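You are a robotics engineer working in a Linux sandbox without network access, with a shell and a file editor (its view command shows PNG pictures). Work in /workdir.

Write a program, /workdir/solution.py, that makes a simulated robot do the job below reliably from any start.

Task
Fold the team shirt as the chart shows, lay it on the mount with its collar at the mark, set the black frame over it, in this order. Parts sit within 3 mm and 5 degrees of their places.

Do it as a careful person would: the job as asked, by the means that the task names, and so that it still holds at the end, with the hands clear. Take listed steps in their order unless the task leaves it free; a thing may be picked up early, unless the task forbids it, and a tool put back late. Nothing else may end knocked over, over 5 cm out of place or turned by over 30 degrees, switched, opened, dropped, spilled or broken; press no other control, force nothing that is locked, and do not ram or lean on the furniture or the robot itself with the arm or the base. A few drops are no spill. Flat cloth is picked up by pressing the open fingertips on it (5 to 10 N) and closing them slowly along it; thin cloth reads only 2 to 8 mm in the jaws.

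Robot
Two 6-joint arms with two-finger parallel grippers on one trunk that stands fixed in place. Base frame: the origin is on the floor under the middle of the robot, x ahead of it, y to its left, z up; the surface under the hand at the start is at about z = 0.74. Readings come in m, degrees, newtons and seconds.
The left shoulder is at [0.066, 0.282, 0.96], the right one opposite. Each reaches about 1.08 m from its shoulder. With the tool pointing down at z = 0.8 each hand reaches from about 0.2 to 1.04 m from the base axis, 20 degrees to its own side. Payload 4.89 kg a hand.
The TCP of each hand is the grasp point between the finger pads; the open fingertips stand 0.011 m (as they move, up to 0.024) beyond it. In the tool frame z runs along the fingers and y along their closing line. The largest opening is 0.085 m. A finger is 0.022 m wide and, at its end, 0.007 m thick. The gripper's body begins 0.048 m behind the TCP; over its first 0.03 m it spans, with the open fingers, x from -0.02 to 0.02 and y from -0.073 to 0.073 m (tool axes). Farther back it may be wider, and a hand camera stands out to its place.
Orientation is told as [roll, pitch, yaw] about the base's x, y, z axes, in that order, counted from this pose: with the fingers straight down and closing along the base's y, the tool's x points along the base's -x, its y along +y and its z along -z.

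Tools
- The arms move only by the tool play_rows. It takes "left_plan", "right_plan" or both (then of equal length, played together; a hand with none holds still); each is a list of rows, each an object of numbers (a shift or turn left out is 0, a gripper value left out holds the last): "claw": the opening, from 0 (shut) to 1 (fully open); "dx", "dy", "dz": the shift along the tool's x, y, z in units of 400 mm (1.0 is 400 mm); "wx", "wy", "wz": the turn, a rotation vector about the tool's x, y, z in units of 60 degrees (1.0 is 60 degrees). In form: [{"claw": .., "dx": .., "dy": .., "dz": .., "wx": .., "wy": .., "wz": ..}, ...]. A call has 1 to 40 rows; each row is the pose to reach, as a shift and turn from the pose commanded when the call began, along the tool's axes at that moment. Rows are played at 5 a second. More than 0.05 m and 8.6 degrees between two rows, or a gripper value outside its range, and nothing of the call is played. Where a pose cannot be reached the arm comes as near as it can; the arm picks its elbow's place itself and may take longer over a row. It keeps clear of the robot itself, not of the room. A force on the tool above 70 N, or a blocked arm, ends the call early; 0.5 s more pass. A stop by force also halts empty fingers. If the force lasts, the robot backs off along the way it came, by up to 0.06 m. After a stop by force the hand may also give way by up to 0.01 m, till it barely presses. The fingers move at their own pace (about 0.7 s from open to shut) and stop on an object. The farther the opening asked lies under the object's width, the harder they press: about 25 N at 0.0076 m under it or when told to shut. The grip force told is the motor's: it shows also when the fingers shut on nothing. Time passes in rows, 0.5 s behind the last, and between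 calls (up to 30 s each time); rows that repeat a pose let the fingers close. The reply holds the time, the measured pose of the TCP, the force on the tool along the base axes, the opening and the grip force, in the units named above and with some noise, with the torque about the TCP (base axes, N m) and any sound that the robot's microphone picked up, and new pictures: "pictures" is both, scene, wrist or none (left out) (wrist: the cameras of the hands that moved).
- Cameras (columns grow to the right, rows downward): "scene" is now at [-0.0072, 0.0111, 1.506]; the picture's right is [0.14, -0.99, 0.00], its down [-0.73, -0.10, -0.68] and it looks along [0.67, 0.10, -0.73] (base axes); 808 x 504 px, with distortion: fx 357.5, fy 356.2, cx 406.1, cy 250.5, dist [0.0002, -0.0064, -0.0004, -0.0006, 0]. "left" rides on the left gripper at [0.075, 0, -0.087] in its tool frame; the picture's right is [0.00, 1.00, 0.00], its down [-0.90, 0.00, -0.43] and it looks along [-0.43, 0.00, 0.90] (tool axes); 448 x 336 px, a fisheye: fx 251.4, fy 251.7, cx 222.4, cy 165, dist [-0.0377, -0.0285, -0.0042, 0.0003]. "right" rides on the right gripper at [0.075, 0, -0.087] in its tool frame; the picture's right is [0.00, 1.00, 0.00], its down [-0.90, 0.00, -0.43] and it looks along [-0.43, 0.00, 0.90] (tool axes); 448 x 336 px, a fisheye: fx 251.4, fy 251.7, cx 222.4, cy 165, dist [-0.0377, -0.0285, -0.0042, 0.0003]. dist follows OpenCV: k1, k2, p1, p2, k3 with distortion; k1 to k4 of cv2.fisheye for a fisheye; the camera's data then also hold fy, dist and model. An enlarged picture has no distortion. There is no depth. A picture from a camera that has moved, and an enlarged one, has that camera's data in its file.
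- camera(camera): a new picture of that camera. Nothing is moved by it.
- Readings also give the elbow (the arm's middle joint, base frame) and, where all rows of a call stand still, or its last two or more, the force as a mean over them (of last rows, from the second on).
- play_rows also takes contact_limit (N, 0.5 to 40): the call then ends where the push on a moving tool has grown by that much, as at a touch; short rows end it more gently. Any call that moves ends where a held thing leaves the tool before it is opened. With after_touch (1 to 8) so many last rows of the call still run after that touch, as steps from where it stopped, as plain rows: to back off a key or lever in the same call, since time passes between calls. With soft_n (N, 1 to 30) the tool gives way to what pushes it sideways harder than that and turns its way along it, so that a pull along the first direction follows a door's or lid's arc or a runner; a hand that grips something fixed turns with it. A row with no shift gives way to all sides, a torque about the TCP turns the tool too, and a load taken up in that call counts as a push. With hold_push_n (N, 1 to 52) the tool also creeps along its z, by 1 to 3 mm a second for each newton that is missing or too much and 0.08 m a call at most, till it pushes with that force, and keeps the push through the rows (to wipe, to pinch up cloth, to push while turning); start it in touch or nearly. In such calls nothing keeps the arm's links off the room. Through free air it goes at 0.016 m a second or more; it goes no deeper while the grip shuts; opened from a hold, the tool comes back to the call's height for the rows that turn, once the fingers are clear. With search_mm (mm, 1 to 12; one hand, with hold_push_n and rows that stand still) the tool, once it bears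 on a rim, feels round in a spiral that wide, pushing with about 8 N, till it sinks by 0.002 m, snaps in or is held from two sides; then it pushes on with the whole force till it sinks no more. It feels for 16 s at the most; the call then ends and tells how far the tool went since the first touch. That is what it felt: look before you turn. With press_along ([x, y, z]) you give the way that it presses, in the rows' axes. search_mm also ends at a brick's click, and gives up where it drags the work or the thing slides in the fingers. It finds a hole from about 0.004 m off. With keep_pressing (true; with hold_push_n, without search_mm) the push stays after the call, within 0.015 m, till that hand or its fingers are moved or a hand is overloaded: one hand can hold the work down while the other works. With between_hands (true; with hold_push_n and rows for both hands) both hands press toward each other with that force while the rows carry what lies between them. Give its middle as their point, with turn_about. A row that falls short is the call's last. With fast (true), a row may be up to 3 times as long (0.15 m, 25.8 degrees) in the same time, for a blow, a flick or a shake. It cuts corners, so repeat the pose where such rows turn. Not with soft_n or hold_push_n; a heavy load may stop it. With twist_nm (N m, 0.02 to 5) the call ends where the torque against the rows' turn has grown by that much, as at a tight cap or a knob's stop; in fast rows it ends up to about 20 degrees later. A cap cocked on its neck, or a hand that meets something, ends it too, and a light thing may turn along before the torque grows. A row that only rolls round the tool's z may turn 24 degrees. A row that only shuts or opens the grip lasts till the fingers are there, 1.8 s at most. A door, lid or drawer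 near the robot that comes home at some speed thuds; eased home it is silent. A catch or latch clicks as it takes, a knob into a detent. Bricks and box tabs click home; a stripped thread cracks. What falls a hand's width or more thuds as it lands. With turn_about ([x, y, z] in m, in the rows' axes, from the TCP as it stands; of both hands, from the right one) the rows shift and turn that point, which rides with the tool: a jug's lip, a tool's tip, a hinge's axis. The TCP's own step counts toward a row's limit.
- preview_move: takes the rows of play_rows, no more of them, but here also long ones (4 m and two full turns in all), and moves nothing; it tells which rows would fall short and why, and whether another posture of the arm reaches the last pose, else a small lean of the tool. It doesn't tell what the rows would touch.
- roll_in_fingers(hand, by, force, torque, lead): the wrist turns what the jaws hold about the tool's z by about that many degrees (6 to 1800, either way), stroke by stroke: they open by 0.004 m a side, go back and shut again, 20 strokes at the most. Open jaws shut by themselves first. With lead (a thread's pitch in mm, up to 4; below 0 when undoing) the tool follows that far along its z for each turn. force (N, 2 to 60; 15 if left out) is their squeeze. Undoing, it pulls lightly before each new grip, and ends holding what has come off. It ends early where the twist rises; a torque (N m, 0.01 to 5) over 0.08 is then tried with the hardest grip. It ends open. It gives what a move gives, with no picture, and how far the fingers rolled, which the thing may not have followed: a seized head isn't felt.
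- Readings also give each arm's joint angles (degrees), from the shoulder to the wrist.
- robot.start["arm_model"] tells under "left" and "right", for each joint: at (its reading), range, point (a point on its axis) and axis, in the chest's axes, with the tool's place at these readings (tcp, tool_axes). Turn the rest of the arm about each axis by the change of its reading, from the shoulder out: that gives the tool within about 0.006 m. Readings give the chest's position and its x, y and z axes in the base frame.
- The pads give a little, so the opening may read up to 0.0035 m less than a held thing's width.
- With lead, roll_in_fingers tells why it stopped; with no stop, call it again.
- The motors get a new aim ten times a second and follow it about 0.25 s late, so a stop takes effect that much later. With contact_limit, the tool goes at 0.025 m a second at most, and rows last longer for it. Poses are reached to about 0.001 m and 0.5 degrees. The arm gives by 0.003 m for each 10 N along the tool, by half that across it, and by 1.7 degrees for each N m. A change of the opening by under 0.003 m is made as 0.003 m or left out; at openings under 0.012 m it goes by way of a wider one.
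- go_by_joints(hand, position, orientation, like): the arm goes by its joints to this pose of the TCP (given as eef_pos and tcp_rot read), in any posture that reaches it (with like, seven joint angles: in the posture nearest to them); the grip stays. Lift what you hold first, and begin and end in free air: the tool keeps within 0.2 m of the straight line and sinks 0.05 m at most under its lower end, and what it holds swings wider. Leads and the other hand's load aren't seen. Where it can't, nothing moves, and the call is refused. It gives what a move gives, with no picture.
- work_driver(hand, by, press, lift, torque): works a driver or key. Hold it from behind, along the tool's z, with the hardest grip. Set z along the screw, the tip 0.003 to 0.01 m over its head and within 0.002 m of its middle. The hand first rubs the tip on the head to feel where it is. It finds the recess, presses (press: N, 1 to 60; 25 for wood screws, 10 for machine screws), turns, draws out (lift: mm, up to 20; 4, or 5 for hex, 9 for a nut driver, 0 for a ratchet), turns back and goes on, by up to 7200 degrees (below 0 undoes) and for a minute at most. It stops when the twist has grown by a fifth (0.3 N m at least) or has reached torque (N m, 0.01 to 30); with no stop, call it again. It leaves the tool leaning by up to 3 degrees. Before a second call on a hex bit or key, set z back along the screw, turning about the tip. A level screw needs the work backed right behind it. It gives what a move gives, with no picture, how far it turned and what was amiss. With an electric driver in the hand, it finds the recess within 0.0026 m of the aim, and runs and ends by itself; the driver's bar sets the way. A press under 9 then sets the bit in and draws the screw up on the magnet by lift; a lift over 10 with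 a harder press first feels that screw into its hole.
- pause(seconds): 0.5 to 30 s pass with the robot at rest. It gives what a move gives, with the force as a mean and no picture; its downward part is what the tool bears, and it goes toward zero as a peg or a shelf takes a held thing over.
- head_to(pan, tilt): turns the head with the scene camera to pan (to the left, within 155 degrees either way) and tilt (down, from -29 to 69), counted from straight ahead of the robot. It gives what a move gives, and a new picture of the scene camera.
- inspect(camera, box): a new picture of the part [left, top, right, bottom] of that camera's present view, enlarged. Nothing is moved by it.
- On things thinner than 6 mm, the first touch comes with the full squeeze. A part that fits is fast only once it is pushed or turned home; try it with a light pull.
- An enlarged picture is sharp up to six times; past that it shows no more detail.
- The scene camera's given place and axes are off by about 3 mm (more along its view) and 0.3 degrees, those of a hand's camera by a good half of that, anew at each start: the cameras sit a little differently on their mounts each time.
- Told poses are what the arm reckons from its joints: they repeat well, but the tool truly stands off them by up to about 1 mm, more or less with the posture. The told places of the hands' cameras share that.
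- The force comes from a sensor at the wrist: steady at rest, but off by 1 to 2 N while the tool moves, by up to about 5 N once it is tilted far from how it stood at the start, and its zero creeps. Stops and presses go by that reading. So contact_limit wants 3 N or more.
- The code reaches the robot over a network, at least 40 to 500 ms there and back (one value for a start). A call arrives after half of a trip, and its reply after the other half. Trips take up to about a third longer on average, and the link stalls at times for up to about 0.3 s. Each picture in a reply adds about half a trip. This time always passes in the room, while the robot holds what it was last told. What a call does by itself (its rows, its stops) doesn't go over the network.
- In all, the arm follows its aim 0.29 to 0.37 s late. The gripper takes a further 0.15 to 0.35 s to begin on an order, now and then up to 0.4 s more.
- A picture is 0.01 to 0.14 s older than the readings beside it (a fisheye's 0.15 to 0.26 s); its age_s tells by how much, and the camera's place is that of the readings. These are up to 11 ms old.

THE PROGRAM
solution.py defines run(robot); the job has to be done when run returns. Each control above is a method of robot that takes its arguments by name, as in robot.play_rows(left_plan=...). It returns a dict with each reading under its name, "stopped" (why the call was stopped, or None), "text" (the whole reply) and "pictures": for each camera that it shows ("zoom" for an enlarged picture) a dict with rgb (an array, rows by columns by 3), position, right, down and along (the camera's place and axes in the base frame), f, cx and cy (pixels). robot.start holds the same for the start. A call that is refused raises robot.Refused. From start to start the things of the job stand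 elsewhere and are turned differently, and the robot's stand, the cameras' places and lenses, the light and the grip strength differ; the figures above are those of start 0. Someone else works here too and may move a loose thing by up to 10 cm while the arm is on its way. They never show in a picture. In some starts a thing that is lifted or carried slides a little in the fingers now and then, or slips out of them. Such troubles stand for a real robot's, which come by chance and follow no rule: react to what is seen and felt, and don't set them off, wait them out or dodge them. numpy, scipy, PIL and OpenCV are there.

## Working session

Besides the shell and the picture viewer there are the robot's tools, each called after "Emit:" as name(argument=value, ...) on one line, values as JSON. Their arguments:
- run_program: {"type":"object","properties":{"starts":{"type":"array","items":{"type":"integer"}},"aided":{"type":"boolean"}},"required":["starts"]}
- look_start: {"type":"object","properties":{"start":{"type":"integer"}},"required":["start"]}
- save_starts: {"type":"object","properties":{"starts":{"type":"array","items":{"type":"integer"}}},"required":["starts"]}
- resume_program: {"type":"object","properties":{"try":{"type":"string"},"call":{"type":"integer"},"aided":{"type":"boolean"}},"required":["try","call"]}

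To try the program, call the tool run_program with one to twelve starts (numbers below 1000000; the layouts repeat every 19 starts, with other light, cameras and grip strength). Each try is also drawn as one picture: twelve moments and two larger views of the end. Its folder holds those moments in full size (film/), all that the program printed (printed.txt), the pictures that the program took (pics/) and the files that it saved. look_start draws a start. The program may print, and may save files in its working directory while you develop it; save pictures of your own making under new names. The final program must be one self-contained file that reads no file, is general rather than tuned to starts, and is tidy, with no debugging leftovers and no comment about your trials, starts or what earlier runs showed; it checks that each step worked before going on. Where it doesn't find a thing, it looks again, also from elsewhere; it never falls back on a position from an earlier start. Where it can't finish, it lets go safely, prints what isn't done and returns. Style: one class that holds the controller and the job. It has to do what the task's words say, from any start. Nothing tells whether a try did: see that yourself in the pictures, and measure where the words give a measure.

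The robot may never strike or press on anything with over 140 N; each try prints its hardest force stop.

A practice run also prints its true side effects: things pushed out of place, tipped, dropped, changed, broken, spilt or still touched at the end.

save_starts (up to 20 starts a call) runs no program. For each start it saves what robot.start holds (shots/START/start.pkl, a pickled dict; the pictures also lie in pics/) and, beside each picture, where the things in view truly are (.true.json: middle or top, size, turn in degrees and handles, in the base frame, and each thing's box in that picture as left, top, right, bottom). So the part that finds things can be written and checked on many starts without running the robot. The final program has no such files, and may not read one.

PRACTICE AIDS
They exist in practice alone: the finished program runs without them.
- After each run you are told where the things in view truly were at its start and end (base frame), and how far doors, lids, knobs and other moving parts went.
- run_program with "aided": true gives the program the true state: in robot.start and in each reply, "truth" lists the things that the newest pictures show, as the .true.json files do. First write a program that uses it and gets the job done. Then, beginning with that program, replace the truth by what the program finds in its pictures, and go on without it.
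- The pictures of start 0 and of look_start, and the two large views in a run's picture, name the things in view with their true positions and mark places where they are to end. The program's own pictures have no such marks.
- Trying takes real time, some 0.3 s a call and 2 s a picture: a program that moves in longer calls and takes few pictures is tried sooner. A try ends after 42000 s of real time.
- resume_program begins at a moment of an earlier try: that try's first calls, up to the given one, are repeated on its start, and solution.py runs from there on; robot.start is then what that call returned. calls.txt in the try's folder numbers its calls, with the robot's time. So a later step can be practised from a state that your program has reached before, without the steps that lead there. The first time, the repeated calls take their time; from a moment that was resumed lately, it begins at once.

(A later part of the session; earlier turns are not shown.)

```bash
cd /workdir && ./mk x12 && tail -20 solution.py && cat dev/hooks.py && cat dev/sum2.sh dev/keep.sh dev/sv.py dev/t_strip.py
```

```text
            if 'team' in t['name']: line += f" LAID {to_local(j.mount, t['centre'])} {to_local(j.mount, t['neck'])} {t['top_z']} hem {to_local(j.mount, t['own_corners'][:2])[:, 0]}"
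        print(line); return p, size
    fit_box = fb
    try: return _sq(j, *a)
    finally: fit_box = old
ShirtFramer.square_on_field = square_on_field
_fs = fit_shirt
def fit_shirt(*a):
    r = _fs(*a); print('   SHIRT', r[0], round(r[1], 2)); return r
def dev(robot):
    if VAR % 2: LAY[:6] = [(-0.25, 0.24), (-0.25, 0.24), (-0.25, 0.125), (-0.08, 0.11), (-0.01, 0.075), (0.035, 0.04)]
    print('NOTE', 'AB'[VAR % 2])
    J = ShirtFramer
    _carry = J.carry
    def carry(j, paths, **o):
        if o.get('step') != .035: return _carry(j, paths, **o)
        for a, b in ((0, 6), (6, 7), (7, 8), (8, 99)):
            _carry(j, {h: p[a:b] for h, p in paths.items()}, pictures='wrist', **o)
    J.carry = carry
    J(robot).work()


import os, time, traceback, pickle
START = int(os.getcwd().split('start')[-1].split('_')[0]); VAR = START // 19
def print(*a):
    with open('log.txt', 'a') as f: f.write(' '.join(str(x) for x in a) + '\n')
np.set_printoptions(precision=4, suppress=True, linewidth=200)
T0 = time.time()
_call = ShirtFramer.call
def call(self, control, **kw):
    import sys
    names = []; f = sys._getframe(1)
    while f and len(names) < 4:
        if f.f_code.co_name not in ('call', 'move', '<dictcomp>'): names.append(f.f_code.co_name)
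        f = f.f_back
    r = _call(self, control, **kw); self.calls = getattr(self, 'calls', 0) + 1
    line = f"#{self.calls} {control} {'<'.join(names[:4])} t={r.get('t')} wall={time.time()-T0:.0f}"
    if r.get('stopped'): line += ' STOP ' + str(r['stopped'])[:150]
    odd = [k + ':' + str(r[k])[:80] for k in r if k not in self.robot.start and k not in ('truth',) and 'mean force' not in k and 'allow a turn' not in k and control != 'inspect']
    if odd: line += ' ODD ' + str(odd)[:300]
    if control in ('play_rows', 'pause', 'go_by_joints'):
        for h in HANDS:
            if h + '_plan' in kw or control != 'play_rows':
                line += f" | {h[0]} {r[h+'_eef_pos']} r{r[h+'_tcp_rot']} F{r[h+'_contact_force']} w{r[h+'_gripper_width']} g{r[h+'_grasp_force']}"
    print(line.replace(', ', ','))
    if control == 'inspect':
        for t in r.get('truth', []):
            if 'team' in t['name']: print('   TRUTH', str({k: v for k, v in t.items() if k not in ('box', 'name', 'corners')}).replace(' ', ''))
    if r.get('pictures') and control != 'inspect':
        for t in r.get('truth', []):
            if 'team' not in t['name']:
                key = str([t['name'][-5:], t['centre'], t['yaw'], t['tilt']]).replace(' ', '')
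                if SEEN.get(t['name']) != key: SEEN[t['name']] = key; print('   THING', key)
    return r
SEEN = {}
ShirtFramer.call = call
_run = globals().get('run')
def run(robot):
    try: dev(robot)
    except Exception: print(traceback.format_exc().strip())
_refine = refine_box
def refine_box(p, b, pl, z):
    r = _refine(p, b, pl, z); print('   BOX', b.name, p.get('model'), r[0], round(r[1], 2)); return r

_fit_box = fit_box
def fit_box(o, h):
    r = _fit_box(o, h); print('   FIT', r[0], r[1]); return r
_rs = red_share
def red_share(*a):
    r = _rs(*a); print('   RED', round(r, 2)); return r
_sq = ShirtFramer.square_on_field
def square_on_field(j, *a):
    global fit_box
    old = fit_box
    def fb(o, h):
        p, size = old(o, h); line = f"PACKET {to_local(j.mount, p)} {p[2] - j.mount[2]:.1f} {size}"
        for t in j.now.get('truth', []):
            if 'team' in t['name']: line += f" LAID {to_local(j.mount, t['centre'])} {to_local(j.mount, t['neck'])} {t['top_z']} hem {to_local(j.mount, t['own_corners'][:2])[:, 0]}"
        print(line); return p, size
    fit_box = fb
    try: return _sq(j, *a)
    finally: fit_box = old
ShirtFramer.square_on_field = square_on_field
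_fs = fit_shirt
def fit_shirt(*a):
    r = _fs(*a); print('   SHIRT', r[0], round(r[1], 2)); return r
#!/bin/sh
for d in /workdir/dev/keep/$(printf %03d $1)_*; do s=${d##*start}
echo "$s L$(( s % 19 )) $(grep NOTE $d/log.txt | head -1 | cut -c6-) | $(grep -E 'grip<scoop' $d/log.txt | grep -o ' w[0-9][0-9.]*' | sed 's/w0.00//' | tr -d '\n') | $(grep PACKET $d/log.txt | head -1 | sed 's/\].*\[.*LAID.*/]/' | cut -c8-) $(grep PACKET $d/log.txt | head -1 | awk -F']' '{print $2}' | cut -d'[' -f1) > $(grep PACKET $d/log.txt | tail -1 | cut -c8-)" | sed 's/0\.\([0-9][0-9][0-9]\)[0-9]/.\1/g; s/  */ /g'
grep -e Trying -e 'No hold' -e Stopped -e Error -e 'meet the' $d/log.txt | cut -c1-150 | uniq; done
#!/bin/sh
for d in /workdir/runs/$(printf %03d $1)_*; do k=/workdir/dev/keep/$(basename $d); mkdir -p $k; cp -r $d/pics $d/log.txt $k/; done
# sv.py RUN cols kind[:k],... [starts] -> rectified wrist views (kinds strip, packet, laid) to /tmp/m.png
import sys,glob,re; sys.path[:0]=['/workdir','/workdir/dev']
from core import *
import vis
def nums(l): return np.array([float(x) for x in re.findall(r'-?\d+\.\d*(?:e[-+]?\d+)?',l)])
def surveys(d):
    out={}; pics=[]; mount=[]
    for l in open(d+'/log.txt'):
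        m=re.match(r'#(\d+) play_rows (?:grip<)+overhead<?(\w+)',l)
        if m: pics=pics[-1:]+[int(m[1])]; by=m[2]
        if 'BOX mount fish' in l: mount.append(nums(l)[:3])
        if 'FIT' in l and len(pics)==2:
            f=nums(l); kind='strip' if f[3]>.3 else 'packet'
            if mount and np.linalg.norm(np.mean(mount[-2:],0)[:2]-f[:2])<.1:
                kind='laid' if by!='survey' else 'x'; f[:3]=np.mean(mount[-2:],0)
            elif by!='survey': kind='x'
            out.setdefault(kind,[]).append((pics,f)); pics=[]
    return out
def files(d,n):
    import json
    pat=r'#(\d+) (head_to|inspect|camera|play_rows (?:grip<)+overhead|play_rows (?:grip<)+pinch)'
    calls=[int(m[1]) for l in open(d+'/log.txt') for m in [re.match(pat,l)] if m and 'overhead' in m[2]]
    fs=sorted(glob.glob(d+'/pics/*_left.png')+glob.glob(d+'/pics/*_right.png'))[2:]
    fs=[f for f in fs if json.load(open(f[:-3]+'json'))['position'][2]>1.05]
    return [fs[calls.index(n)]]
def load(d,n): return vis.load(files(d,n)[0])
if __name__=='__main__':
    ims=[]; cols=int(sys.argv[2])
    for d in sorted(glob.glob(f'/workdir/dev/keep/{int(sys.argv[1]):03d}_*')):
        st=d.split('start')[1]
        if sys.argv[4:] and st not in sys.argv[4:]: continue
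        S=surveys(d)
        for kind in sys.argv[3].split(','):
            kind,k=(kind+':-1').split(':')[:2]
            v=np.zeros((320,300,3),np.uint8)
            if kind in S and int(k)<len(S[kind]):
                pics,f=S[kind][int(k)]; sc=1.6 if kind=='strip' else 1
                v=top_view(load(d,pics[0]),f[:3],(-.16*sc,.16*sc),(-.15*sc,.15*sc),.768 if kind=='laid' else .75,.001*sc)[0][:320,:300][::-1,::-1,::-1].copy()
                a,b=int(90/sc),int((225 if sc>1 else 110)/sc); cv2.rectangle(v,(150-a,160-b),(150+a,160+b),(255,128,0),1)
            cv2.putText(v,st+' '+kind,(3,13),0,.5,(0,0,0),1); ims.append(v)
    while len(ims)%cols: ims.append(ims[0]*0)
    cv2.imwrite('/tmp/m.png',np.vstack([np.hstack(ims[i:i+cols]) for i in range(0,len(ims),cols)]))
import sys,glob,re,ast,pickle; sys.path[:0]=['/workdir','/workdir/dev']
from core import *
from sv import *
np.set_printoptions(precision=0,suppress=True,linewidth=200)
L=pickle.load(open('dev/lay.pkl','rb')); A=[]
for d in sorted(sum([glob.glob(f'dev/keep/{int(r):03d}_*') for r in sys.argv[1:]],[])):
    st=int(d.split('start')[1]); S=surveys(d); TT={}; n=0
    for l in open(d+'/log.txt'):
        if l[0]=='#': n=int(l.split()[0][1:])
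        if 'TRUTH' in l: TT[n]=ast.literal_eval(l.split('TRUTH')[1].strip())
    tr=lambda k: TT[max(x for x in TT if x<k)]
    pics,f=S['strip'][-1]; T=tr(pics[0])
    o=to_local(f,merged_outline([load(d,k) for k in pics],f,.748)); u=f[3]/2-o[:,0]
    e=np.array([[ (s*o[np.abs(u-x)<.008,1]).max() if (np.abs(u-x)<.008).any() else np.nan for x in (.02,.12,.22,.3,.36,.40)] for s in (1,-1)])*1000
    nv=to_local(f,T['neck'])[1]*1000
    pics,g=S['packet'][0]; U=tr(pics[0]); nn=lambda p:(g[3]/2-to_local(g,p)[...,0])*1000
    A.append(np.r_[e.ravel(),nv])
    if d[9:12]=='%03d'%int(sys.argv[-1]): print(st,'L',e[0],'R',e[1],'neck v %.0f'%nv,'| bench neck %.0f v %.0f z %.0f'%(nn(U['neck']),to_local(g,U['neck'])[1]*1000,U['neck'][2]*1000-740),'hem',nn(U['own_corners'][:2]))
print(np.nanmean(A,0),np.nanstd(A,0))
```

Emit:
run_program(starts=[904,906,895,925,924,921,946,936,937,966,954,961], aided=true)

```text
start 904: the program ran to its end; ended at 763 s after 288 calls; force stops 0; side effects: none; picture: runs/022_start904/film.png
truly, at the start (base frame, m): red team shirt middle [0.834, -0.197, 0.742], its own corners (two of the hem, then the upper outer ends) [[0.61, -0.02, 0.742], [0.595, -0.353, 0.742], [0.937, -0.455, 0.743], [0.96, 0.05, 0.743]], the middle of its top edge [1.037, -0.207, 0.742], 100% lying open; black box frame middle [0.825, 0.264, 0.78], turned 164.0 degrees; shirt mount middle [0.737, -0.62, 0.748], turned -96.0 degrees
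truly, at the end (base frame, m): red team shirt middle [0.718, -0.618, 0.768], its own corners (two of the hem, then the upper outer ends) [[0.822, -0.593, 0.767], [0.825, -0.66, 0.77], [0.748, -0.547, 0.765], [0.724, -0.637, 0.773]], the middle of its top edge [0.825, -0.631, 0.765], 26% lying open; black box frame middle [0.732, -0.62, 0.788], turned -97.0 degrees
truly, parts that move: white mailer left inner wall turns from 90 (shut) to 0 (open) degrees: -0 at the start, -0 to -0 on the way, -0 at the end; white mailer left wall top turns from 90 (shut) to 0 (open) degrees: -0 at the start, -0 to -0 on the way, -0 at the end; white mailer left outer wall turns from 90 (shut) to 0 (open) degrees: 0 at the start, 0 to 0 on the way, 0 at the end; white mailer left back ear turns from 90 (shut) to 0 (open) degrees: 0 at the start, 0 to 0 on the way, 0 at the end; white mailer left front ear turns from 90 (shut) to 0 (open) degrees: 0 at the start, 0 to 0 on the way, 0 at the end; white mailer left lid wing turns from 90 (shut) to 0 (open) degrees: 0 at the start, 0 to 0 on the way, 0 at the end

start 906: the program ran to its end; ended at 658 s after 242 calls; force stops 0; side effects: none; picture: runs/022_start906/film.png
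truly, at the start (base frame, m): red team shirt middle [0.692, -0.099, 0.742], its own corners (two of the hem, then the upper outer ends) [[0.446, 0.047, 0.742], [0.475, -0.285, 0.742], [0.828, -0.341, 0.743], [0.784, 0.162, 0.743]], the middle of its top edge [0.894, -0.082, 0.742], 100% lying open; black box frame middle [0.656, 0.374, 0.78], turned 154.0 degrees; shirt mount middle [0.652, -0.531, 0.748], turned -88.0 degrees
truly, at the end (base frame, m): red team shirt middle [0.638, -0.53, 0.767], its own corners (two of the hem, then the upper outer ends) [[0.737, -0.495, 0.767], [0.737, -0.573, 0.765], [0.661, -0.473, 0.764], [0.656, -0.565, 0.772]], the middle of its top edge [0.751, -0.52, 0.759], 28% lying open; black box frame middle [0.651, -0.531, 0.788], turned -88.0 degrees; shirt mount middle [0.65, -0.53, 0.748], turned -88.0 degrees; brass clip middle [0.647, 0.699, 0.763], turned -88.0 degrees
truly, parts that move: white mailer left inner wall turns from 90 (shut) to 0 (open) degrees: -0 at the start, -0 to -0 on the way, -0 at the end; white mailer left back ear turns from 90 (shut) to 0 (open) degrees: 0 at the start, 0 to 0 on the way, 0 at the end; white mailer left lid wing turns from 90 (shut) to 0 (open) degrees: 0 at the start, 0 to 0 on the way, 0 at the end

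start 895: the program ran to its end; ended at 595 s after 245 calls; force stops 0; side effects: none; picture: runs/022_start895/film.png
truly, at the start (base frame, m): red team shirt middle [0.766, -0.05, 0.742], its own corners (two of the hem, then the upper outer ends) [[0.526, 0.104, 0.742], [0.544, -0.229, 0.742], [0.895, -0.296, 0.743], [0.867, 0.208, 0.743]], the middle of its top edge [0.969, -0.039, 0.742], 100% lying open; black box frame middle [0.699, 0.374, 0.78], turned 94.0 degrees; shirt mount middle [0.713, -0.481, 0.748], turned -90.0 degrees
truly, at the end (base frame, m): red team shirt middle [0.704, -0.481, 0.767], its own corners (two of the hem, then the upper outer ends) [[0.806, -0.449, 0.769], [0.8, -0.506, 0.769], [0.733, -0.418, 0.765], [0.711, -0.5, 0.769]], the middle of its top edge [0.804, -0.48, 0.762], 26% lying open; black box frame middle [0.714, -0.481, 0.788], turned 90.0 degrees; shirt mount middle [0.713, -0.48, 0.748], turned -90.0 degrees
truly, parts that move: white mailer left inner wall turns from 90 (shut) to 0 (open) degrees: -0 at the start, -0 to -0 on the way, -0 at the end; white mailer left wall top turns from 90 (shut) to 0 (open) degrees: -0 at the start, -0 to -0 on the way, -0 at the end; white mailer left outer wall turns from 90 (shut) to 0 (open) degrees: 0 at the start, 0 to 0 on the way, 0 at the end; white mailer left back ear turns from 90 (shut) to 0 (open) degrees: 0 at the start, 0 to 0 on the way, 0 at the end; white mailer left lid wing turns from 90 (shut) to 0 (open) degrees: 0 at the start, 0 to 0 on the way, 0 at the end

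start 925: the program ran to its end; ended at 659 s after 251 calls; force stops 0; side effects: none; picture: runs/022_start925/film.png
truly, at the start (base frame, m): red team shirt middle [0.692, -0.099, 0.742], its own corners (two of the hem, then the upper outer ends) [[0.446, 0.047, 0.742], [0.475, -0.285, 0.742], [0.828, -0.341, 0.743], [0.784, 0.162, 0.743]], the middle of its top edge [0.894, -0.082, 0.742], 100% lying open; black box frame middle [0.656, 0.374, 0.78], turned 154.0 degrees; shirt mount middle [0.652, -0.531, 0.748], turned -88.0 degrees; shirt chart middle [1.012, -0.447, 0.873], turned -88.0 degrees
truly, at the end (base frame, m): red team shirt middle [0.636, -0.528, 0.768], its own corners (two of the hem, then the upper outer ends) [[0.725, -0.492, 0.772], [0.738, -0.552, 0.763], [0.658, -0.47, 0.764], [0.647, -0.554, 0.772]], the middle of its top edge [0.747, -0.526, 0.758], 27% lying open; black box frame middle [0.65, -0.529, 0.788], turned -89.0 degrees; shirt mount middle [0.649, -0.528, 0.748], turned -88.0 degrees; brass clip middle [0.647, 0.699, 0.763], turned -88.0 degrees
truly, parts that move: white mailer left inner wall turns from 90 (shut) to 0 (open) degrees: -0 at the start, -0 to -0 on the way, -0 at the end; white mailer left wall top turns from 90 (shut) to 0 (open) degrees: -0 at the start, -0 to -0 on the way, -0 at the end; white mailer left outer wall turns from 90 (shut) to 0 (open) degrees: 0 at the start, 0 to 0 on the way, 0 at the end; white mailer left back ear turns from 90 (shut) to 0 (open) degrees: 0 at the start, 0 to 0 on the way, 0 at the end; white mailer left front ear turns from 90 (shut) to 0 (open) degrees: 0 at the start, 0 to 0 on the way, 0 at the end; white mailer left lid wing turns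 from 90 (shut) to 0 (open) degrees: 0 at the start, 0 to 0 on the way, 0 at the end

start 924: the program ran to its end; ended at 763 s after 271 calls; force stops 0; side effects: none; picture: runs/022_start924/film.png
truly, at the start (base frame, m): red team shirt middle [0.823, -0.032, 0.742], its own corners (two of the hem, then the upper outer ends) [[0.573, 0.108, 0.742], [0.611, -0.223, 0.742], [0.965, -0.269, 0.743], [0.908, 0.232, 0.743]], the middle of its top edge [1.024, -0.009, 0.742], 100% lying open; black box frame middle [0.821, 0.475, 0.78], turned -50.0 degrees; shirt mount middle [0.808, -0.428, 0.748], turned -87.0 degrees
truly, at the end (base frame, m): red team shirt middle [0.792, -0.427, 0.768], its own corners (two of the hem, then the upper outer ends) [[0.893, -0.388, 0.771], [0.883, -0.434, 0.768], [0.807, -0.364, 0.768], [0.812, -0.446, 0.776]], the middle of its top edge [0.903, -0.433, 0.763], 27% lying open; black box frame middle [0.806, -0.428, 0.788], turned 93.0 degrees
truly, parts that move: white mailer left inner wall turns from 90 (shut) to 0 (open) degrees: -0 at the start, -0 to -0 on the way, -0 at the end; white mailer left wall top turns from 90 (shut) to 0 (open) degrees: -0 at the start, -0 to -0 on the way, -0 at the end; white mailer left outer wall turns from 90 (shut) to 0 (open) degrees: 0 at the start, 0 to 0 on the way, 0 at the end; white mailer left back ear turns from 90 (shut) to 0 (open) degrees: 0 at the start, 0 to 0 on the way, 0 at the end; white mailer left front ear turns from 90 (shut) to 0 (open) degrees: 0 at the start, 0 to 0 on the way, 0 at the end; white mailer left lid wing turns from 90 (shut) to 0 (open) degrees: 0 at the start, 0 to 0 on the way, 0 at the end

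start 921: the program ran to its end; ended at 798 s after 300 calls; force stops 0; side effects: none; picture: runs/022_start921/film.png
truly, at the start (base frame, m): red team shirt middle [0.755, 0.017, 0.742], its own corners (two of the hem, then the upper outer ends) [[0.525, 0.185, 0.742], [0.522, -0.148, 0.742], [0.868, -0.236, 0.743], [0.872, 0.268, 0.743]], the middle of its top edge [0.958, 0.015, 0.742], 100% lying open; black box frame middle [0.72, 0.491, 0.78], turned 34.0 degrees; shirt mount middle [0.675, -0.409, 0.748], turned -93.0 degrees; shirt chart middle [1.034, -0.359, 0.873], turned -91.0 degrees
truly, at the end (base frame, m): red team shirt middle [0.669, -0.406, 0.767], its own corners (two of the hem, then the upper outer ends) [[0.756, -0.391, 0.767], [0.771, -0.437, 0.768], [0.702, -0.341, 0.769], [0.682, -0.422, 0.768]], the middle of its top edge [0.769, -0.412, 0.761], 26% lying open; black box frame middle [0.676, -0.408, 0.788], turned 87.0 degrees; shirt mount middle [0.675, -0.408, 0.748], turned -93.0 degrees
truly, parts that move: white mailer left inner wall turns from 90 (shut) to 0 (open) degrees: -0 at the start, -0 to -0 on the way, -0 at the end; white mailer left wall top turns from 90 (shut) to 0 (open) degrees: -0 at the start, -0 to -0 on the way, -0 at the end; white mailer left outer wall turns from 90 (shut) to 0 (open) degrees: 0 at the start, 0 to 0 on the way, 0 at the end; white mailer left back ear turns from 90 (shut) to 0 (open) degrees: 0 at the start, 0 to 0 on the way, 0 at the end; white mailer left lid wing turns from 90 (shut) to 0 (open) degrees: 0 at the start, 0 to 0 on the way, 0 at the end

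start 946: the program ran to its end; ended at 651 s after 256 calls; force stops 0; side effects: none; picture: runs/022_start946/film.png
truly, at the start (base frame, m): red team shirt middle [0.83, 0.134, 0.742], its own corners (two of the hem, then the upper outer ends) [[0.573, 0.259, 0.742], [0.63, -0.069, 0.742], [0.986, -0.095, 0.743], [0.9, 0.402, 0.743]], the middle of its top edge [1.03, 0.168, 0.742], 100% lying open; black box frame middle [0.694, 0.605, 0.78], turned -160.0 degrees; shirt mount middle [0.826, -0.3, 0.748], turned -83.0 degrees
truly, at the end (base frame, m): red team shirt middle [0.814, -0.301, 0.768], its own corners (two of the hem, then the upper outer ends) [[0.908, -0.272, 0.769], [0.92, -0.319, 0.767], [0.832, -0.238, 0.766], [0.827, -0.327, 0.769]], the middle of its top edge [0.919, -0.292, 0.764], 25% lying open; black box frame middle [0.825, -0.299, 0.788], turned -84.0 degrees
truly, parts that move: white mailer left inner wall turns from 90 (shut) to 0 (open) degrees: -0 at the start, -0 to -0 on the way, -0 at the end; white mailer left wall top turns from 90 (shut) to 0 (open) degrees: -0 at the start, -0 to -0 on the way, -0 at the end; white mailer left outer wall turns from 90 (shut) to 0 (open) degrees: 0 at the start, 0 to 0 on the way, 0 at the end; white mailer left back ear turns from 90 (shut) to 0 (open) degrees: 0 at the start, 0 to 0 on the way, 0 at the end; white mailer left front ear turns from 90 (shut) to 0 (open) degrees: 0 at the start, 0 to 0 on the way, 0 at the end; white mailer left lid wing turns from 90 (shut) to 0 (open) degrees: 0 at the start, 0 to 0 on the way, 0 at the end

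start 936: the program ran to its end; ended at 746 s after 281 calls; force stops 0; side effects: none; picture: runs/022_start936/film.png
truly, at the start (base frame, m): red team shirt middle [0.763, 0.083, 0.742], its own corners (two of the hem, then the upper outer ends) [[0.52, 0.233, 0.742], [0.544, -0.1, 0.742], [0.896, -0.161, 0.743], [0.86, 0.343, 0.743]], the middle of its top edge [0.966, 0.097, 0.742], 100% lying open; black box frame middle [0.736, 0.557, 0.78], turned -51.0 degrees; shirt mount middle [0.717, -0.348, 0.748], turned -89.0 degrees
truly, at the end (base frame, m): red team shirt middle [0.698, -0.345, 0.768], its own corners (two of the hem, then the upper outer ends) [[0.804, -0.324, 0.777], [0.808, -0.364, 0.77], [0.716, -0.272, 0.773], [0.701, -0.365, 0.768]], the middle of its top edge [0.788, -0.334, 0.77], 27% lying open; black box frame middle [0.715, -0.351, 0.788], turned 91.0 degrees
truly, parts that move: white mailer left inner wall turns from 90 (shut) to 0 (open) degrees: -0 at the start, -0 to -0 on the way, -0 at the end; white mailer left wall top turns from 90 (shut) to 0 (open) degrees: -0 at the start, -0 to -0 on the way, -0 at the end; white mailer left outer wall turns from 90 (shut) to 0 (open) degrees: 0 at the start, 0 to 0 on the way, 0 at the end; white mailer left back ear turns from 90 (shut) to 0 (open) degrees: 0 at the start, 0 to 0 on the way, 0 at the end; white mailer left front ear turns from 90 (shut) to 0 (open) degrees: 0 at the start, 0 to 0 on the way, 0 at the end; white mailer left lid wing turns from 90 (shut) to 0 (open) degrees: 0 at the start, 0 to 0 on the way, 0 at the end

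start 937: the program ran to its end; ended at 596 s after 243 calls; force stops 0; side effects: none; picture: runs/022_start937/film.png
truly, at the start (base frame, m): red team shirt middle [0.722, 0.048, 0.742], its own corners (two of the hem, then the upper outer ends) [[0.475, 0.191, 0.742], [0.507, -0.14, 0.742], [0.86, -0.193, 0.743], [0.812, 0.31, 0.743]], the middle of its top edge [0.924, 0.067, 0.742], 100% lying open; black box frame middle [0.717, 0.512, 0.78], turned 3.0 degrees; shirt mount middle [0.686, -0.385, 0.748], turned -88.0 degrees
truly, at the end (base frame, m): red team shirt middle [0.676, -0.38, 0.768], its own corners (two of the hem, then the upper outer ends) [[0.773, -0.357, 0.768], [0.776, -0.402, 0.769], [0.695, -0.319, 0.764], [0.69, -0.427, 0.769]], the middle of its top edge [0.783, -0.377, 0.764], 25% lying open; black box frame middle [0.687, -0.381, 0.788], turned 93.0 degrees
truly, parts that move: white mailer left inner wall turns from 90 (shut) to 0 (open) degrees: -0 at the start, -0 to -0 on the way, -0 at the end; white mailer left wall top turns from 90 (shut) to 0 (open) degrees: -0 at the start, -0 to -0 on the way, -0 at the end; white mailer left outer wall turns from 90 (shut) to 0 (open) degrees: 0 at the start, 0 to 0 on the way, 0 at the end; white mailer left back ear turns from 90 (shut) to 0 (open) degrees: 0 at the start, 0 to 0 on the way, 0 at the end; white mailer left front ear turns from 90 (shut) to 0 (open) degrees: 0 at the start, 0 to 0 on the way, 0 at the end; white mailer left lid wing turns from 90 (shut) to 0 (open) degrees: 0 at the start, 0 to 0 on the way, 0 at the end

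start 966: the program ran to its end; ended at 619 s after 245 calls; force stops 0; side effects: none; picture: runs/022_start966/film.png
truly, at the start (base frame, m): red team shirt middle [0.746, -0.004, 0.742], its own corners (two of the hem, then the upper outer ends) [[0.512, 0.158, 0.742], [0.518, -0.175, 0.742], [0.866, -0.254, 0.743], [0.856, 0.25, 0.743]], the middle of its top edge [0.949, 0.0, 0.742], 100% lying open; black box frame middle [0.723, 0.458, 0.78], turned 29.0 degrees; shirt mount middle [0.678, -0.432, 0.748], turned -92.0 degrees
truly, at the end (base frame, m): red team shirt middle [0.667, -0.426, 0.768], its own corners (two of the hem, then the upper outer ends) [[0.764, -0.404, 0.771], [0.766, -0.459, 0.766], [0.692, -0.357, 0.765], [0.68, -0.452, 0.774]], the middle of its top edge [0.774, -0.42, 0.762], 25% lying open; black box frame middle [0.677, -0.432, 0.788], turned 89.0 degrees; shirt mount middle [0.676, -0.431, 0.748], turned -91.0 degrees
truly, parts that move: white mailer left inner wall turns from 90 (shut) to 0 (open) degrees: -0 at the start, -0 to -0 on the way, -0 at the end; white mailer left wall top turns from 90 (shut) to 0 (open) degrees: -0 at the start, -0 to -0 on the way, -0 at the end; white mailer left outer wall turns from 90 (shut) to 0 (open) degrees: 0 at the start, 0 to 0 on the way, 0 at the end; white mailer left back ear turns from 90 (shut) to 0 (open) degrees: 0 at the start, 0 to 0 on the way, 0 at the end; white mailer left front ear turns from 90 (shut) to 0 (open) degrees: 0 at the start, 0 to 0 on the way, 0 at the end; white mailer left lid wing turns from 90 (shut) to 0 (open) degrees: 0 at the start, 0 to 0 on the way, 0 at the end

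start 954: the program ran to its end; ended at 644 s after 260 calls; force stops 0; side effects: none; picture: runs/022_start954/film.png
truly, at the start (base frame, m): red team shirt middle [0.753, 0.114, 0.742], its own corners (two of the hem, then the upper outer ends) [[0.497, 0.239, 0.742], [0.553, -0.089, 0.742], [0.909, -0.116, 0.743], [0.824, 0.382, 0.743]], the middle of its top edge [0.953, 0.148, 0.742], 100% lying open; black box frame middle [0.629, 0.537, 0.78], turned -80.0 degrees; shirt mount middle [0.749, -0.32, 0.748], turned -83.0 degrees
truly, at the end (base frame, m): red team shirt middle [0.736, -0.321, 0.767], its own corners (two of the hem, then the upper outer ends) [[0.834, -0.293, 0.772], [0.839, -0.336, 0.767], [0.75, -0.256, 0.766], [0.761, -0.352, 0.769]], the middle of its top edge [0.841, -0.309, 0.764], 26% lying open; black box frame middle [0.749, -0.319, 0.788], turned -83.0 degrees
truly, parts that move: white mailer left inner wall turns from 90 (shut) to 0 (open) degrees: -0 at the start, -0 to -0 on the way, -0 at the end; white mailer left wall top turns from 90 (shut) to 0 (open) degrees: -0 at the start, -0 to -0 on the way, -0 at the end; white mailer left outer wall turns from 90 (shut) to 0 (open) degrees: 0 at the start, 0 to 0 on the way, 0 at the end; white mailer left back ear turns from 90 (shut) to 0 (open) degrees: 0 at the start, 0 to 0 on the way, 0 at the end; white mailer left front ear turns from 90 (shut) to 0 (open) degrees: 0 at the start, 0 to 0 on the way, 0 at the end; white mailer left lid wing turns from 90 (shut) to 0 (open) degrees: 0 at the start, 0 to 0 on the way, 0 at the end

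start 961: the program ran to its end; ended at 783 s after 305 calls; force stops 0; side effects: none; picture: runs/022_start961/film.png
truly, at the start (base frame, m): red team shirt middle [0.834, -0.197, 0.742], its own corners (two of the hem, then the upper outer ends) [[0.61, -0.02, 0.742], [0.595, -0.352, 0.742], [0.937, -0.454, 0.743], [0.96, 0.05, 0.743]], the middle of its top edge [1.037, -0.206, 0.742], 100% lying open; black box frame middle [0.825, 0.265, 0.78], turned 164.0 degrees; shirt mount middle [0.738, -0.62, 0.748], turned -96.0 degrees
truly, at the end (base frame, m): red team shirt middle [0.721, -0.617, 0.767], its own corners (two of the hem, then the upper outer ends) [[0.819, -0.596, 0.764], [0.818, -0.657, 0.771], [0.75, -0.55, 0.767], [0.716, -0.651, 0.77]], the middle of its top edge [0.83, -0.624, 0.762], 27% lying open; black box frame middle [0.734, -0.618, 0.788], turned -96.0 degrees
truly, parts that move: white mailer left inner wall turns from 90 (shut) to 0 (open) degrees: -0 at the start, -0 to -0 on the way, -0 at the end; white mailer left wall top turns from 90 (shut) to 0 (open) degrees: -0 at the start, -0 to -0 on the way, -0 at the end; white mailer left outer wall turns from 90 (shut) to 0 (open) degrees: 0 at the start, 0 to 0 on the way, 0 at the end; white mailer left back ear turns from 90 (shut) to 0 (open) degrees: 0 at the start, 0 to 0 on the way, 0 at the end; white mailer left front ear turns from 90 (shut) to 0 (open) degrees: 0 at the start, 0 to 0 on the way, 0 at the end; white mailer left lid wing turns from 90 (shut) to 0 (open) degrees: 0 at the start, 0 to 0 on the way, 0 at the end
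```

```bash
cd /workdir && dev/keep.sh 22; dev/sum2.sh 22; python3 dev/t_strip.py 22; python3 dev/sv.py 022 6 packet,laid
```

```text
895 L2 B | 73 73 | [-.000 .002] -4.3 > [.000 .000] 0.2 [.217 0.185 ] LAID [-.007 -.001] [.092 .000] 0.785 hem [.094 .088]
904 L11 B | 71 88 | [-.013 .001] -4.1 > [-.000 .000] -0.6 [.228 .182] LAID [-.013 -.000] [ .094 -.001] 0.788 hem [.086 .097]
906 L13 B | 8 76 | [.001 .000] -4.1 > [-.000 .000] 0.1 [.228 .193] LAID [-.013 0.001 ] [.099 .007] 0.786 hem [.087 0.085 ]
921 L9 A | 48 76 64 76 | [ .001 -.004] 4.4 > [-.000 .000] 0.4 [.209 .181] LAID [-.006 .001] [ .091 -.000] 0.786 hem [.079 .097]
Trying again: the frame is not where the head sees it.
924 L12 A | 86 74 | [.003 .001] -2.3 > [-.000 -.000] 0.1 [.228 .181] LAID [-.012 .000] [ .098 -.012] 0.788 hem [.090 .078]
Trying again: the frame is not where the head sees it.
925 L13 A | 68 72 | [ .003 -.000] 0.3 > [-.000 -0. ] -0.4 [.225 .182] LAID [-.012 -.000] [ .097 -.001] 0.786 hem [.078 .089]
936 L5 B | 48 69 64 64 | [ .003 -.000] -0.1 > [-.001 .000] 0.3 [.219 .183] LAID [-.014 0.003 ] [.074 0.014 ] 0.797 hem [.089 .094]
937 L6 B | 69 69 | [-.003 .003] -1.8 > [-.001 .000] -0.9 [.214 0.177 ] LAID [-.011 .000] [ .096 -.002] 0.788 hem [.087 .087]
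946 L15 B | 69 71 | [-.001 .002] -4.3 > [-.000 -.001] 0.4 [.214 .180] LAID [-.009 -0.002 ] [ .094 -.003] 0.788 hem [.086 .093]
954 L4 A | 71 77 | [-.008 -0. ] 1.0 > [ .000 -.000] -0.2 [.214 .179] LAID [-.008 -.000] [ .096 -.001] 0.786 hem [.090 .091]
Trying again: the hands missed the frame's walls.
961 L11 A | 77 93 | [.009 .000] -3.1 > [-.000 -0. ] 0.3 [.221 .187] LAID [-.013 -0. ] [0.096 .005] 0.786 hem [.082 .087]
966 L16 A | 87 69 | [.002 .004] -4.8 > [-.000 .000] -0.2 [.215 .184] LAID [-.009 .003] [.097 .011] 0.788 hem [.086 .089]
895 L [87. 89. 87. 84. 82. 82.] R [89. 88. 87. 85. 82. 80.] neck v -2 | bench neck 224 v -4 z 2 hem [205. 193.]
904 L [90. 90. 87. 84. 84. 84.] R [91. 87. 84. 82. 80. 81.] neck v -7 | bench neck 213 v -5 z -20 hem [200. 205.]
906 L [90. 89. 88. 85. 85. 83.] R [90. 89. 87. 85. 84. 82.] neck v 6 | bench neck 230 v 4 z 2 hem [202. 202.]
921 L [85. 86. 88. 85. 87. 86.] R [86. 87. 86. 86. 86. 87.] neck v -2 | bench neck 226 v -0 z 2 hem [187. 200.]
924 L [88. 87. 85. 82. 83. 83.] R [88. 88. 86. 84. 82. 83.] neck v -8 | bench neck 218 v -12 z -18 hem [203. 187.]
925 L [92. 91. 89. 87. 88. 86.] R [92. 87. 84. 83. 83. 81.] neck v 1 | bench neck 227 v -3 z 2 hem [191. 199.]
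936 L [77. 86. 86. 83. 84. 82.] R [87. 87. 85. 85. 83. 82.] neck v -3 | bench neck 211 v -3 z 2 hem [204. 204.]
937 L [88. 88. 87. 83. 84. 84.] R [84. 88. 86. 84. 83. 83.] neck v 1 | bench neck 225 v 1 z 2 hem [197. 197.]
946 L [84. 85. 84. 83. 84. 87.] R [85. 86. 85. 84. 84. 82.] neck v 1 | bench neck 215 v -3 z -15 hem [192. 201.]
954 L [88. 87. 87. 83. 84. 84.] R [87. 88. 86. 85. 84. 85.] neck v 1 | bench neck 220 v 1 z 2 hem [192. 205.]
961 L [87. 89. 88. 86. 84. 82.] R [90. 88. 87. 86. 85. 85.] neck v -1 | bench neck 213 v 3 z -20 hem [195. 200.]
966 L [85. 85. 83. 83. 83. 84.] R [85. 85. 84. 83. 82. 80.] neck v 1 | bench neck 225 v 12 z 2 hem [193. 200.]
[87. 88. 87. 84. 84. 84. 88. 87. 86. 84. 83. 83. -1.] [4. 2. 2. 1. 1. 1. 2. 1. 1. 1. 2. 2. 4.]
```

View /tmp/m.png

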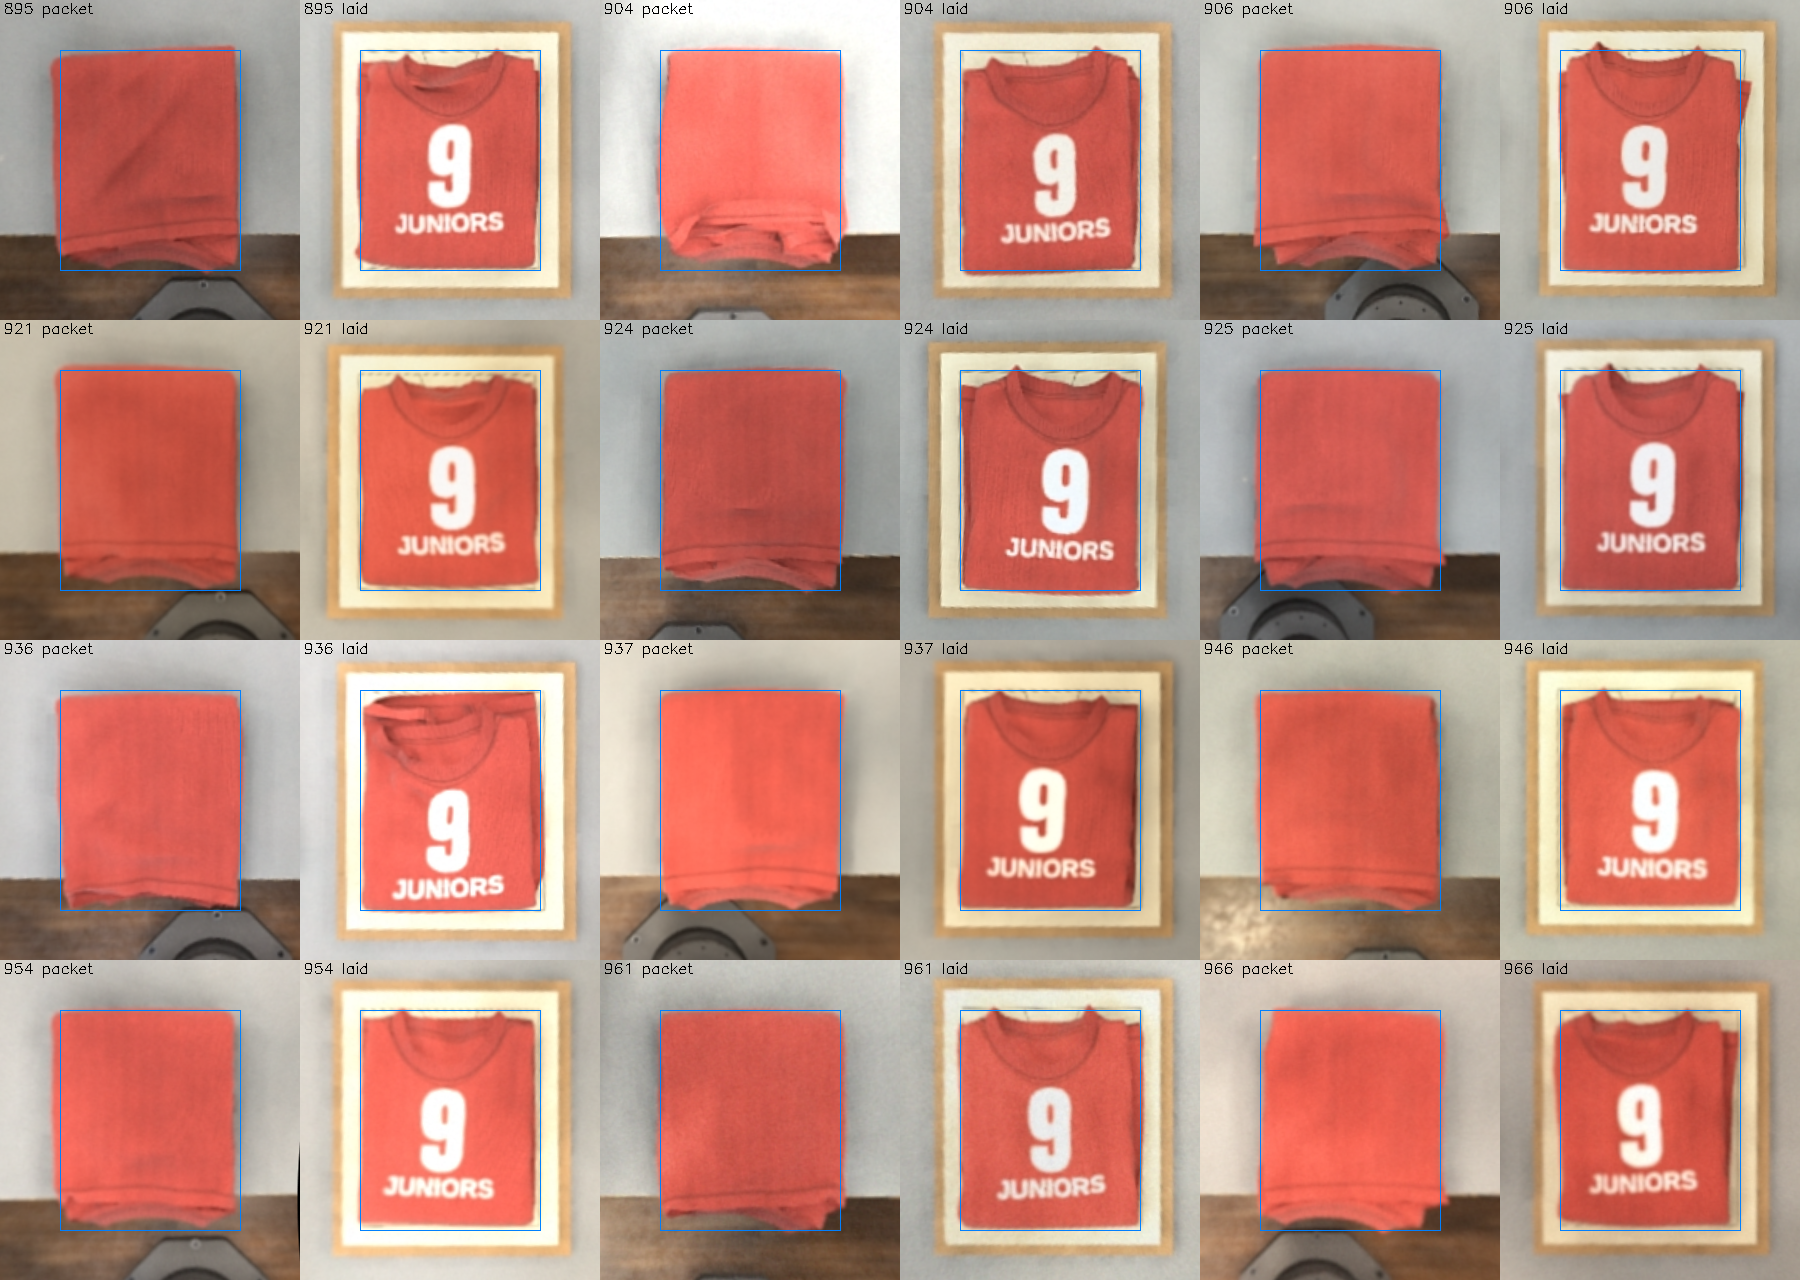

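```bash
cd /workdir; python3 dev/sv.py 022 4 strip,packet:0,packet,laid:0 936 921 895 906; ls dev/keep/022_start936/pics | tr '\n' ' '; grep -n -E 'scoop|turn_onto' dev/keep/022_start936/log.txt | cut -c1-330
```

```text
000_left.json 000_left.png 000_right.json 000_right.png 000_scene.json 000_scene.png 002_scene.json 002_scene.png 003_zoom.json 003_zoom.png 005_scene.json 005_scene.png 007_scene.json 007_scene.png 009_scene.json 009_scene.png 011_scene.json 011_scene.png 012_zoom.json 012_zoom.png 016_left.json 016_left.png 016_right.json 016_right.png 026_scene.json 026_scene.png 027_zoom.json 027_zoom.png 029_scene.json 029_scene.png 030_zoom.json 030_zoom.png 037_scene.json 037_scene.png 038_zoom.json 038_zoom.png 045_scene.json 045_scene.png 046_zoom.json 046_zoom.png 050_right.json 050_right.png 058_left.json 058_left.png 067_scene.json 067_scene.png 068_zoom.json 068_zoom.png 070_scene.json 070_scene.png 071_zoom.json 071_zoom.png 075_left.json 075_left.png 082_right.json 082_right.png 092_scene.json 092_scene.png 093_zoom.json 093_zoom.png 095_scene.json 095_scene.png 096_zoom.json 096_zoom.png 099_right.json 099_right.png 102_right.json 102_right.png 106_left.json 106_left.png 106_right.json 106_right.png 116_scene.json 116_scene.png 117_zoom.json 117_zoom.png 120_right.json 120_right.png 123_right.json 123_right.png 125_scene.json 125_scene.png 128_right.json 128_right.png 131_right.json 131_right.png 133_scene.json 133_scene.png 134_zoom.json 134_zoom.png 137_right.json 137_right.png 139_right.json 139_right.png 148_scene.json 148_scene.png 149_zoom.json 149_zoom.png 152_right.json 152_right.png 154_right.json 154_right.png 158_right.json 158_right.png 160_right.json 160_right.png 167_right.json 167_right.png 169_right.json 169_right.png 185_left.json 185_left.png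 185_right.json 185_right.png 186_left.json 186_left.png 186_right.json 186_right.png 187_left.json 187_left.png 187_right.json 187_right.png 188_left.json 188_left.png 188_right.json 188_right.png 194_right.json 194_right.png 196_right.json 196_right.png 200_right.json 200_right.png 202_right.json 202_right.png 211_right.json 211_right.png 213_right.json 213_right.png 215_scene.json 215_scene.png 218_left.json 218_left.png 220_left.json 220_left.png 230_scene.json 230_scene.png 233_right.json 233_right.png 235_right.json 235_right.png 238_right.json 238_right.png 241_right.json 241_right.png 254_scene.json 254_scene.png 257_right.json 257_right.png 259_right.json 259_right.png 266_scene.json 266_scene.png 269_right.json 269_right.png 271_right.json 271_right.png 281_scene.json 281_scene.png 284_right.json 284_right.png 286_right.json 286_right.png 296_scene.json 296_scene.png 299_right.json 299_right.png 301_right.json 301_right.png 311_scene.json 311_scene.png 314_right.json 314_right.png 316_right.json 316_right.png 185:#142 play_rows travel<park<scoop<turn_onto_mount t=357.1 wall=2134 | l [0.4004,0.5597,1.0601] r[-0.1,0.2,-90.0] F[1.7,-0.7,0.3] w0.0804 g0.0 | r [0.4005,-0.5608,1.0579] r[0.0,-0.2,90.1] F[-0.2,1.0,-0.1] w0.0853 g0.1
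186:#143 play_rows travel<scoop<turn_onto_mount<attempt t=361.9 wall=2145 | l [0.4557,0.1157,0.7408] r[41.8,0.2,-89.0] F[1.4,-1.6,1.2] w0.0853 g0.1 | r [0.4594,-0.0217,0.7403] r[-42.4,0.3,90.8] F[-1.4,-0.7,-1.2] w0.0853 g0.0
187:#144 play_rows scoop<turn_onto_mount<attempt<work t=363.4 wall=2169 | l [0.4987,0.118,0.7405] r[42.2,-0.3,-89.1] F[0.5,-1.3,0.5] w0.0853 g0.0 | r [0.5011,-0.0207,0.7405] r[-41.8,-0.2,91.3] F[-1.7,-0.4,-1.6] w0.0853 g0.0
188:#145 play_rows scoop<turn_onto_mount<attempt<work t=364.6 wall=2189 | l [0.486,0.1169,0.7632] r[41.9,0.1,-89.1] F[0.7,-2.0,0.3] w0.0853 g0.0 | r [0.4881,-0.0216,0.7621] r[-41.9,-0.3,90.9] F[-1.5,-0.4,-1.6] w0.0853 g0.0
189:#146 play_rows scoop<turn_onto_mount<attempt<work t=366.2 wall=2215 | l [0.4796,0.1167,0.7796] r[42.0,0.1,-89.1] F[1.1,-1.9,0.4] w0.0603 g0.0 | r [0.4828,-0.0206,0.7798] r[-41.9,0.3,90.9] F[-1.2,-0.1,-0.7] w0.0601 g0.0
190:#147 play_rows scoop<turn_onto_mount<attempt<work t=367.9 wall=2244 | l [0.4835,0.1168,0.7664] r[41.9,0.1,-89.1] F[1.1,-1.5,1.5] w0.0405 g0.3 | r [0.4857,-0.0218,0.7668] r[-42.2,-0.1,91.2] F[-1.8,-0.6,-1.0] w0.04 g0.1
191:#148 play_rows scoop<turn_onto_mount<attempt<work t=369.5 wall=2275 | l [0.4759,0.1167,0.7649] r[41.9,-0.2,-88.8] F[0.3,-1.9,0.5] w0.0181 g1.0 | r [0.4779,-0.0208,0.7638] r[-42.2,-0.1,91.2] F[-1.6,-0.3,-1.6] w0.02 g0.4
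192:#149 play_rows grip<scoop<turn_onto_mount<attempt t=375.3 wall=2437 | l [0.476,0.1167,0.7659] r[42.3,-0.3,-88.8] F[2.1,-1.4,4.7] w0.0048 g34.9 | r [0.4785,-0.0206,0.7664] r[-42.4,0.1,90.9] F[-0.8,-1.2,3.1] w0.0069 g22.4
193:#150 play_rows scoop<turn_onto_mount<attempt<work t=376.4 wall=2468 | l [0.4652,0.1163,0.7782] r[41.7,0.1,-88.8] F[1.1,-2.2,0.5] w0.0043 g34.4 | r [0.4676,-0.0217,0.7775] r[-41.6,0.0,90.9] F[-1.3,-0.3,-1.2] w0.0064 g20.5
194:#151 play_rows scoop<turn_onto_mount<attempt<work t=378.0 wall=2510 | l [0.4673,0.1162,0.7782] r[42.1,0.1,-88.8] F[0.5,-2.2,0.5] w0.0405 g0.0 | r [0.4698,-0.0218,0.779] r[-42.1,0.0,91.4] F[-1.6,-0.5,-1.3] w0.0405 g0.1
195:#152 play_rows scoop<turn_onto_mount<attempt<work t=379.2 wall=2534 | l [0.4833,0.1171,0.767] r[42.1,0.1,-89.3] F[-0.2,-1.7,1.0] w0.0405 g0.1 | r [0.4851,-0.0205,0.7666] r[-42.1,0.0,90.9] F[-1.6,-0.1,-0.9] w0.0405 g0.1
196:#153 play_rows scoop<turn_onto_mount<attempt<work t=380.9 wall=2572 | l [0.4756,0.117,0.7645] r[42.2,-0.1,-88.9] F[0.1,-1.8,1.2] w0.0181 g1.9 | r [0.4782,-0.0218,0.7641] r[-41.6,0.0,90.9] F[-1.2,-0.9,-1.5] w0.0196 g0.0
197:#154 play_rows grip<scoop<turn_onto_mount<attempt t=383.3 wall=2658 | l [0.4753,0.1167,0.7662] r[42.3,-0.2,-88.9] F[0.3,-3.1,4.5] w0.0064 g29.5 | r [0.4788,-0.0217,0.7659] r[-42.0,-0.1,90.8] F[0.3,0.4,3.8] w0.0064 g27.2
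198:#155 play_rows carry<carry<turn_onto_mount<attempt t=389.3 wall=2835 | l [0.4548,-0.1752,0.9032] r[-0.1,-0.1,-88.9] F[0.9,-0.9,0.4] w0.0052 g43.6 | r [0.4581,-0.3131,0.9038] r[0.3,0.3,91.5] F[-0.5,1.1,0.1] w0.006 g25.3
199:#156 play_rows carry<carry<turn_onto_mount<attempt t=391.3 wall=2888 | l [0.6243,-0.1712,0.8897] r[-0.4,0.0,-88.5] F[1.4,-0.5,-0.5] w0.0052 g43.5 | r [0.6281,-0.3094,0.8897] r[0.3,-0.1,91.5] F[-0.8,0.8,0.1] w0.006 g25.4
200:#157 play_rows carry<carry<turn_onto_mount<attempt t=392.9 wall=2928 | l [0.6952,-0.1696,0.8551] r[0.1,0.0,-88.6] F[1.7,-0.7,-0.2] w0.0052 g43.9 | r [0.6976,-0.3085,0.8554] r[-0.3,-0.1,91.1] F[-0.3,0.6,-0.3] w0.006 g25.2
201:#158 play_rows carry<carry<turn_onto_mount<attempt t=394.5 wall=2969 | l [0.7558,-0.1692,0.8015] r[0.1,0.0,-88.5] F[1.2,-0.4,0.2] w0.0052 g44.3 | r [0.76,-0.3058,0.8023] r[0.2,-0.2,91.1] F[-0.7,0.9,2.5] w0.0064 g26.2
203:#159 play_rows grip<turn_onto_mount<attempt<work t=397.2 wall=3027 | l [0.7559,-0.1687,0.8013] r[0.1,0.0,-89.0] F[2.0,-0.5,0.7] w0.0504 g0.1 | r [0.7596,-0.3062,0.8018] r[0.1,-0.2,91.1] F[-0.1,0.9,0.8] w0.05 g0.1
204:#160 play_rows turn_onto_mount<attempt<work<dev t=399.2 wall=3056 | l [0.804,-0.1604,0.8312] r[4.0,-7.9,-89.3] F[1.0,-0.8,-0.1] w0.0504 g0.1 | r [0.8126,-0.3052,0.8322] r[-0.3,0.2,91.5] F[0.3,1.6,-0.4] w0.05 g0.1
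206:#162 play_rows travel<overhead<locate<turn_onto_mount t=406.9 wall=3066 | r [0.7059,-0.2381,1.036] r[-0.1,0.2,90.0] F[-0.4,0.6,-0.9] w0.0853 g0.2
207:#163 play_rows grip<overhead<locate<turn_onto_mount t=407.9 wall=3068 | r [0.7061,-0.2382,1.0357] r[0.0,0.2,90.0] F[-0.7,1.0,-1.0] w0.0853 g0.0
208:#164 play_rows travel<overhead<locate<turn_onto_mount t=414.4 wall=3078 | r [0.7056,-0.2385,1.0369] r[0.0,0.1,-90.1] F[-0.3,0.5,-0.6] w0.0853 g0.1
209:#165 play_rows grip<overhead<locate<turn_onto_mount t=415.4 wall=3080 | r [0.7056,-0.2385,1.0369] r[0.0,0.1,-90.1] F[-0.4,0.5,-0.6] w0.0853 g0.1
```

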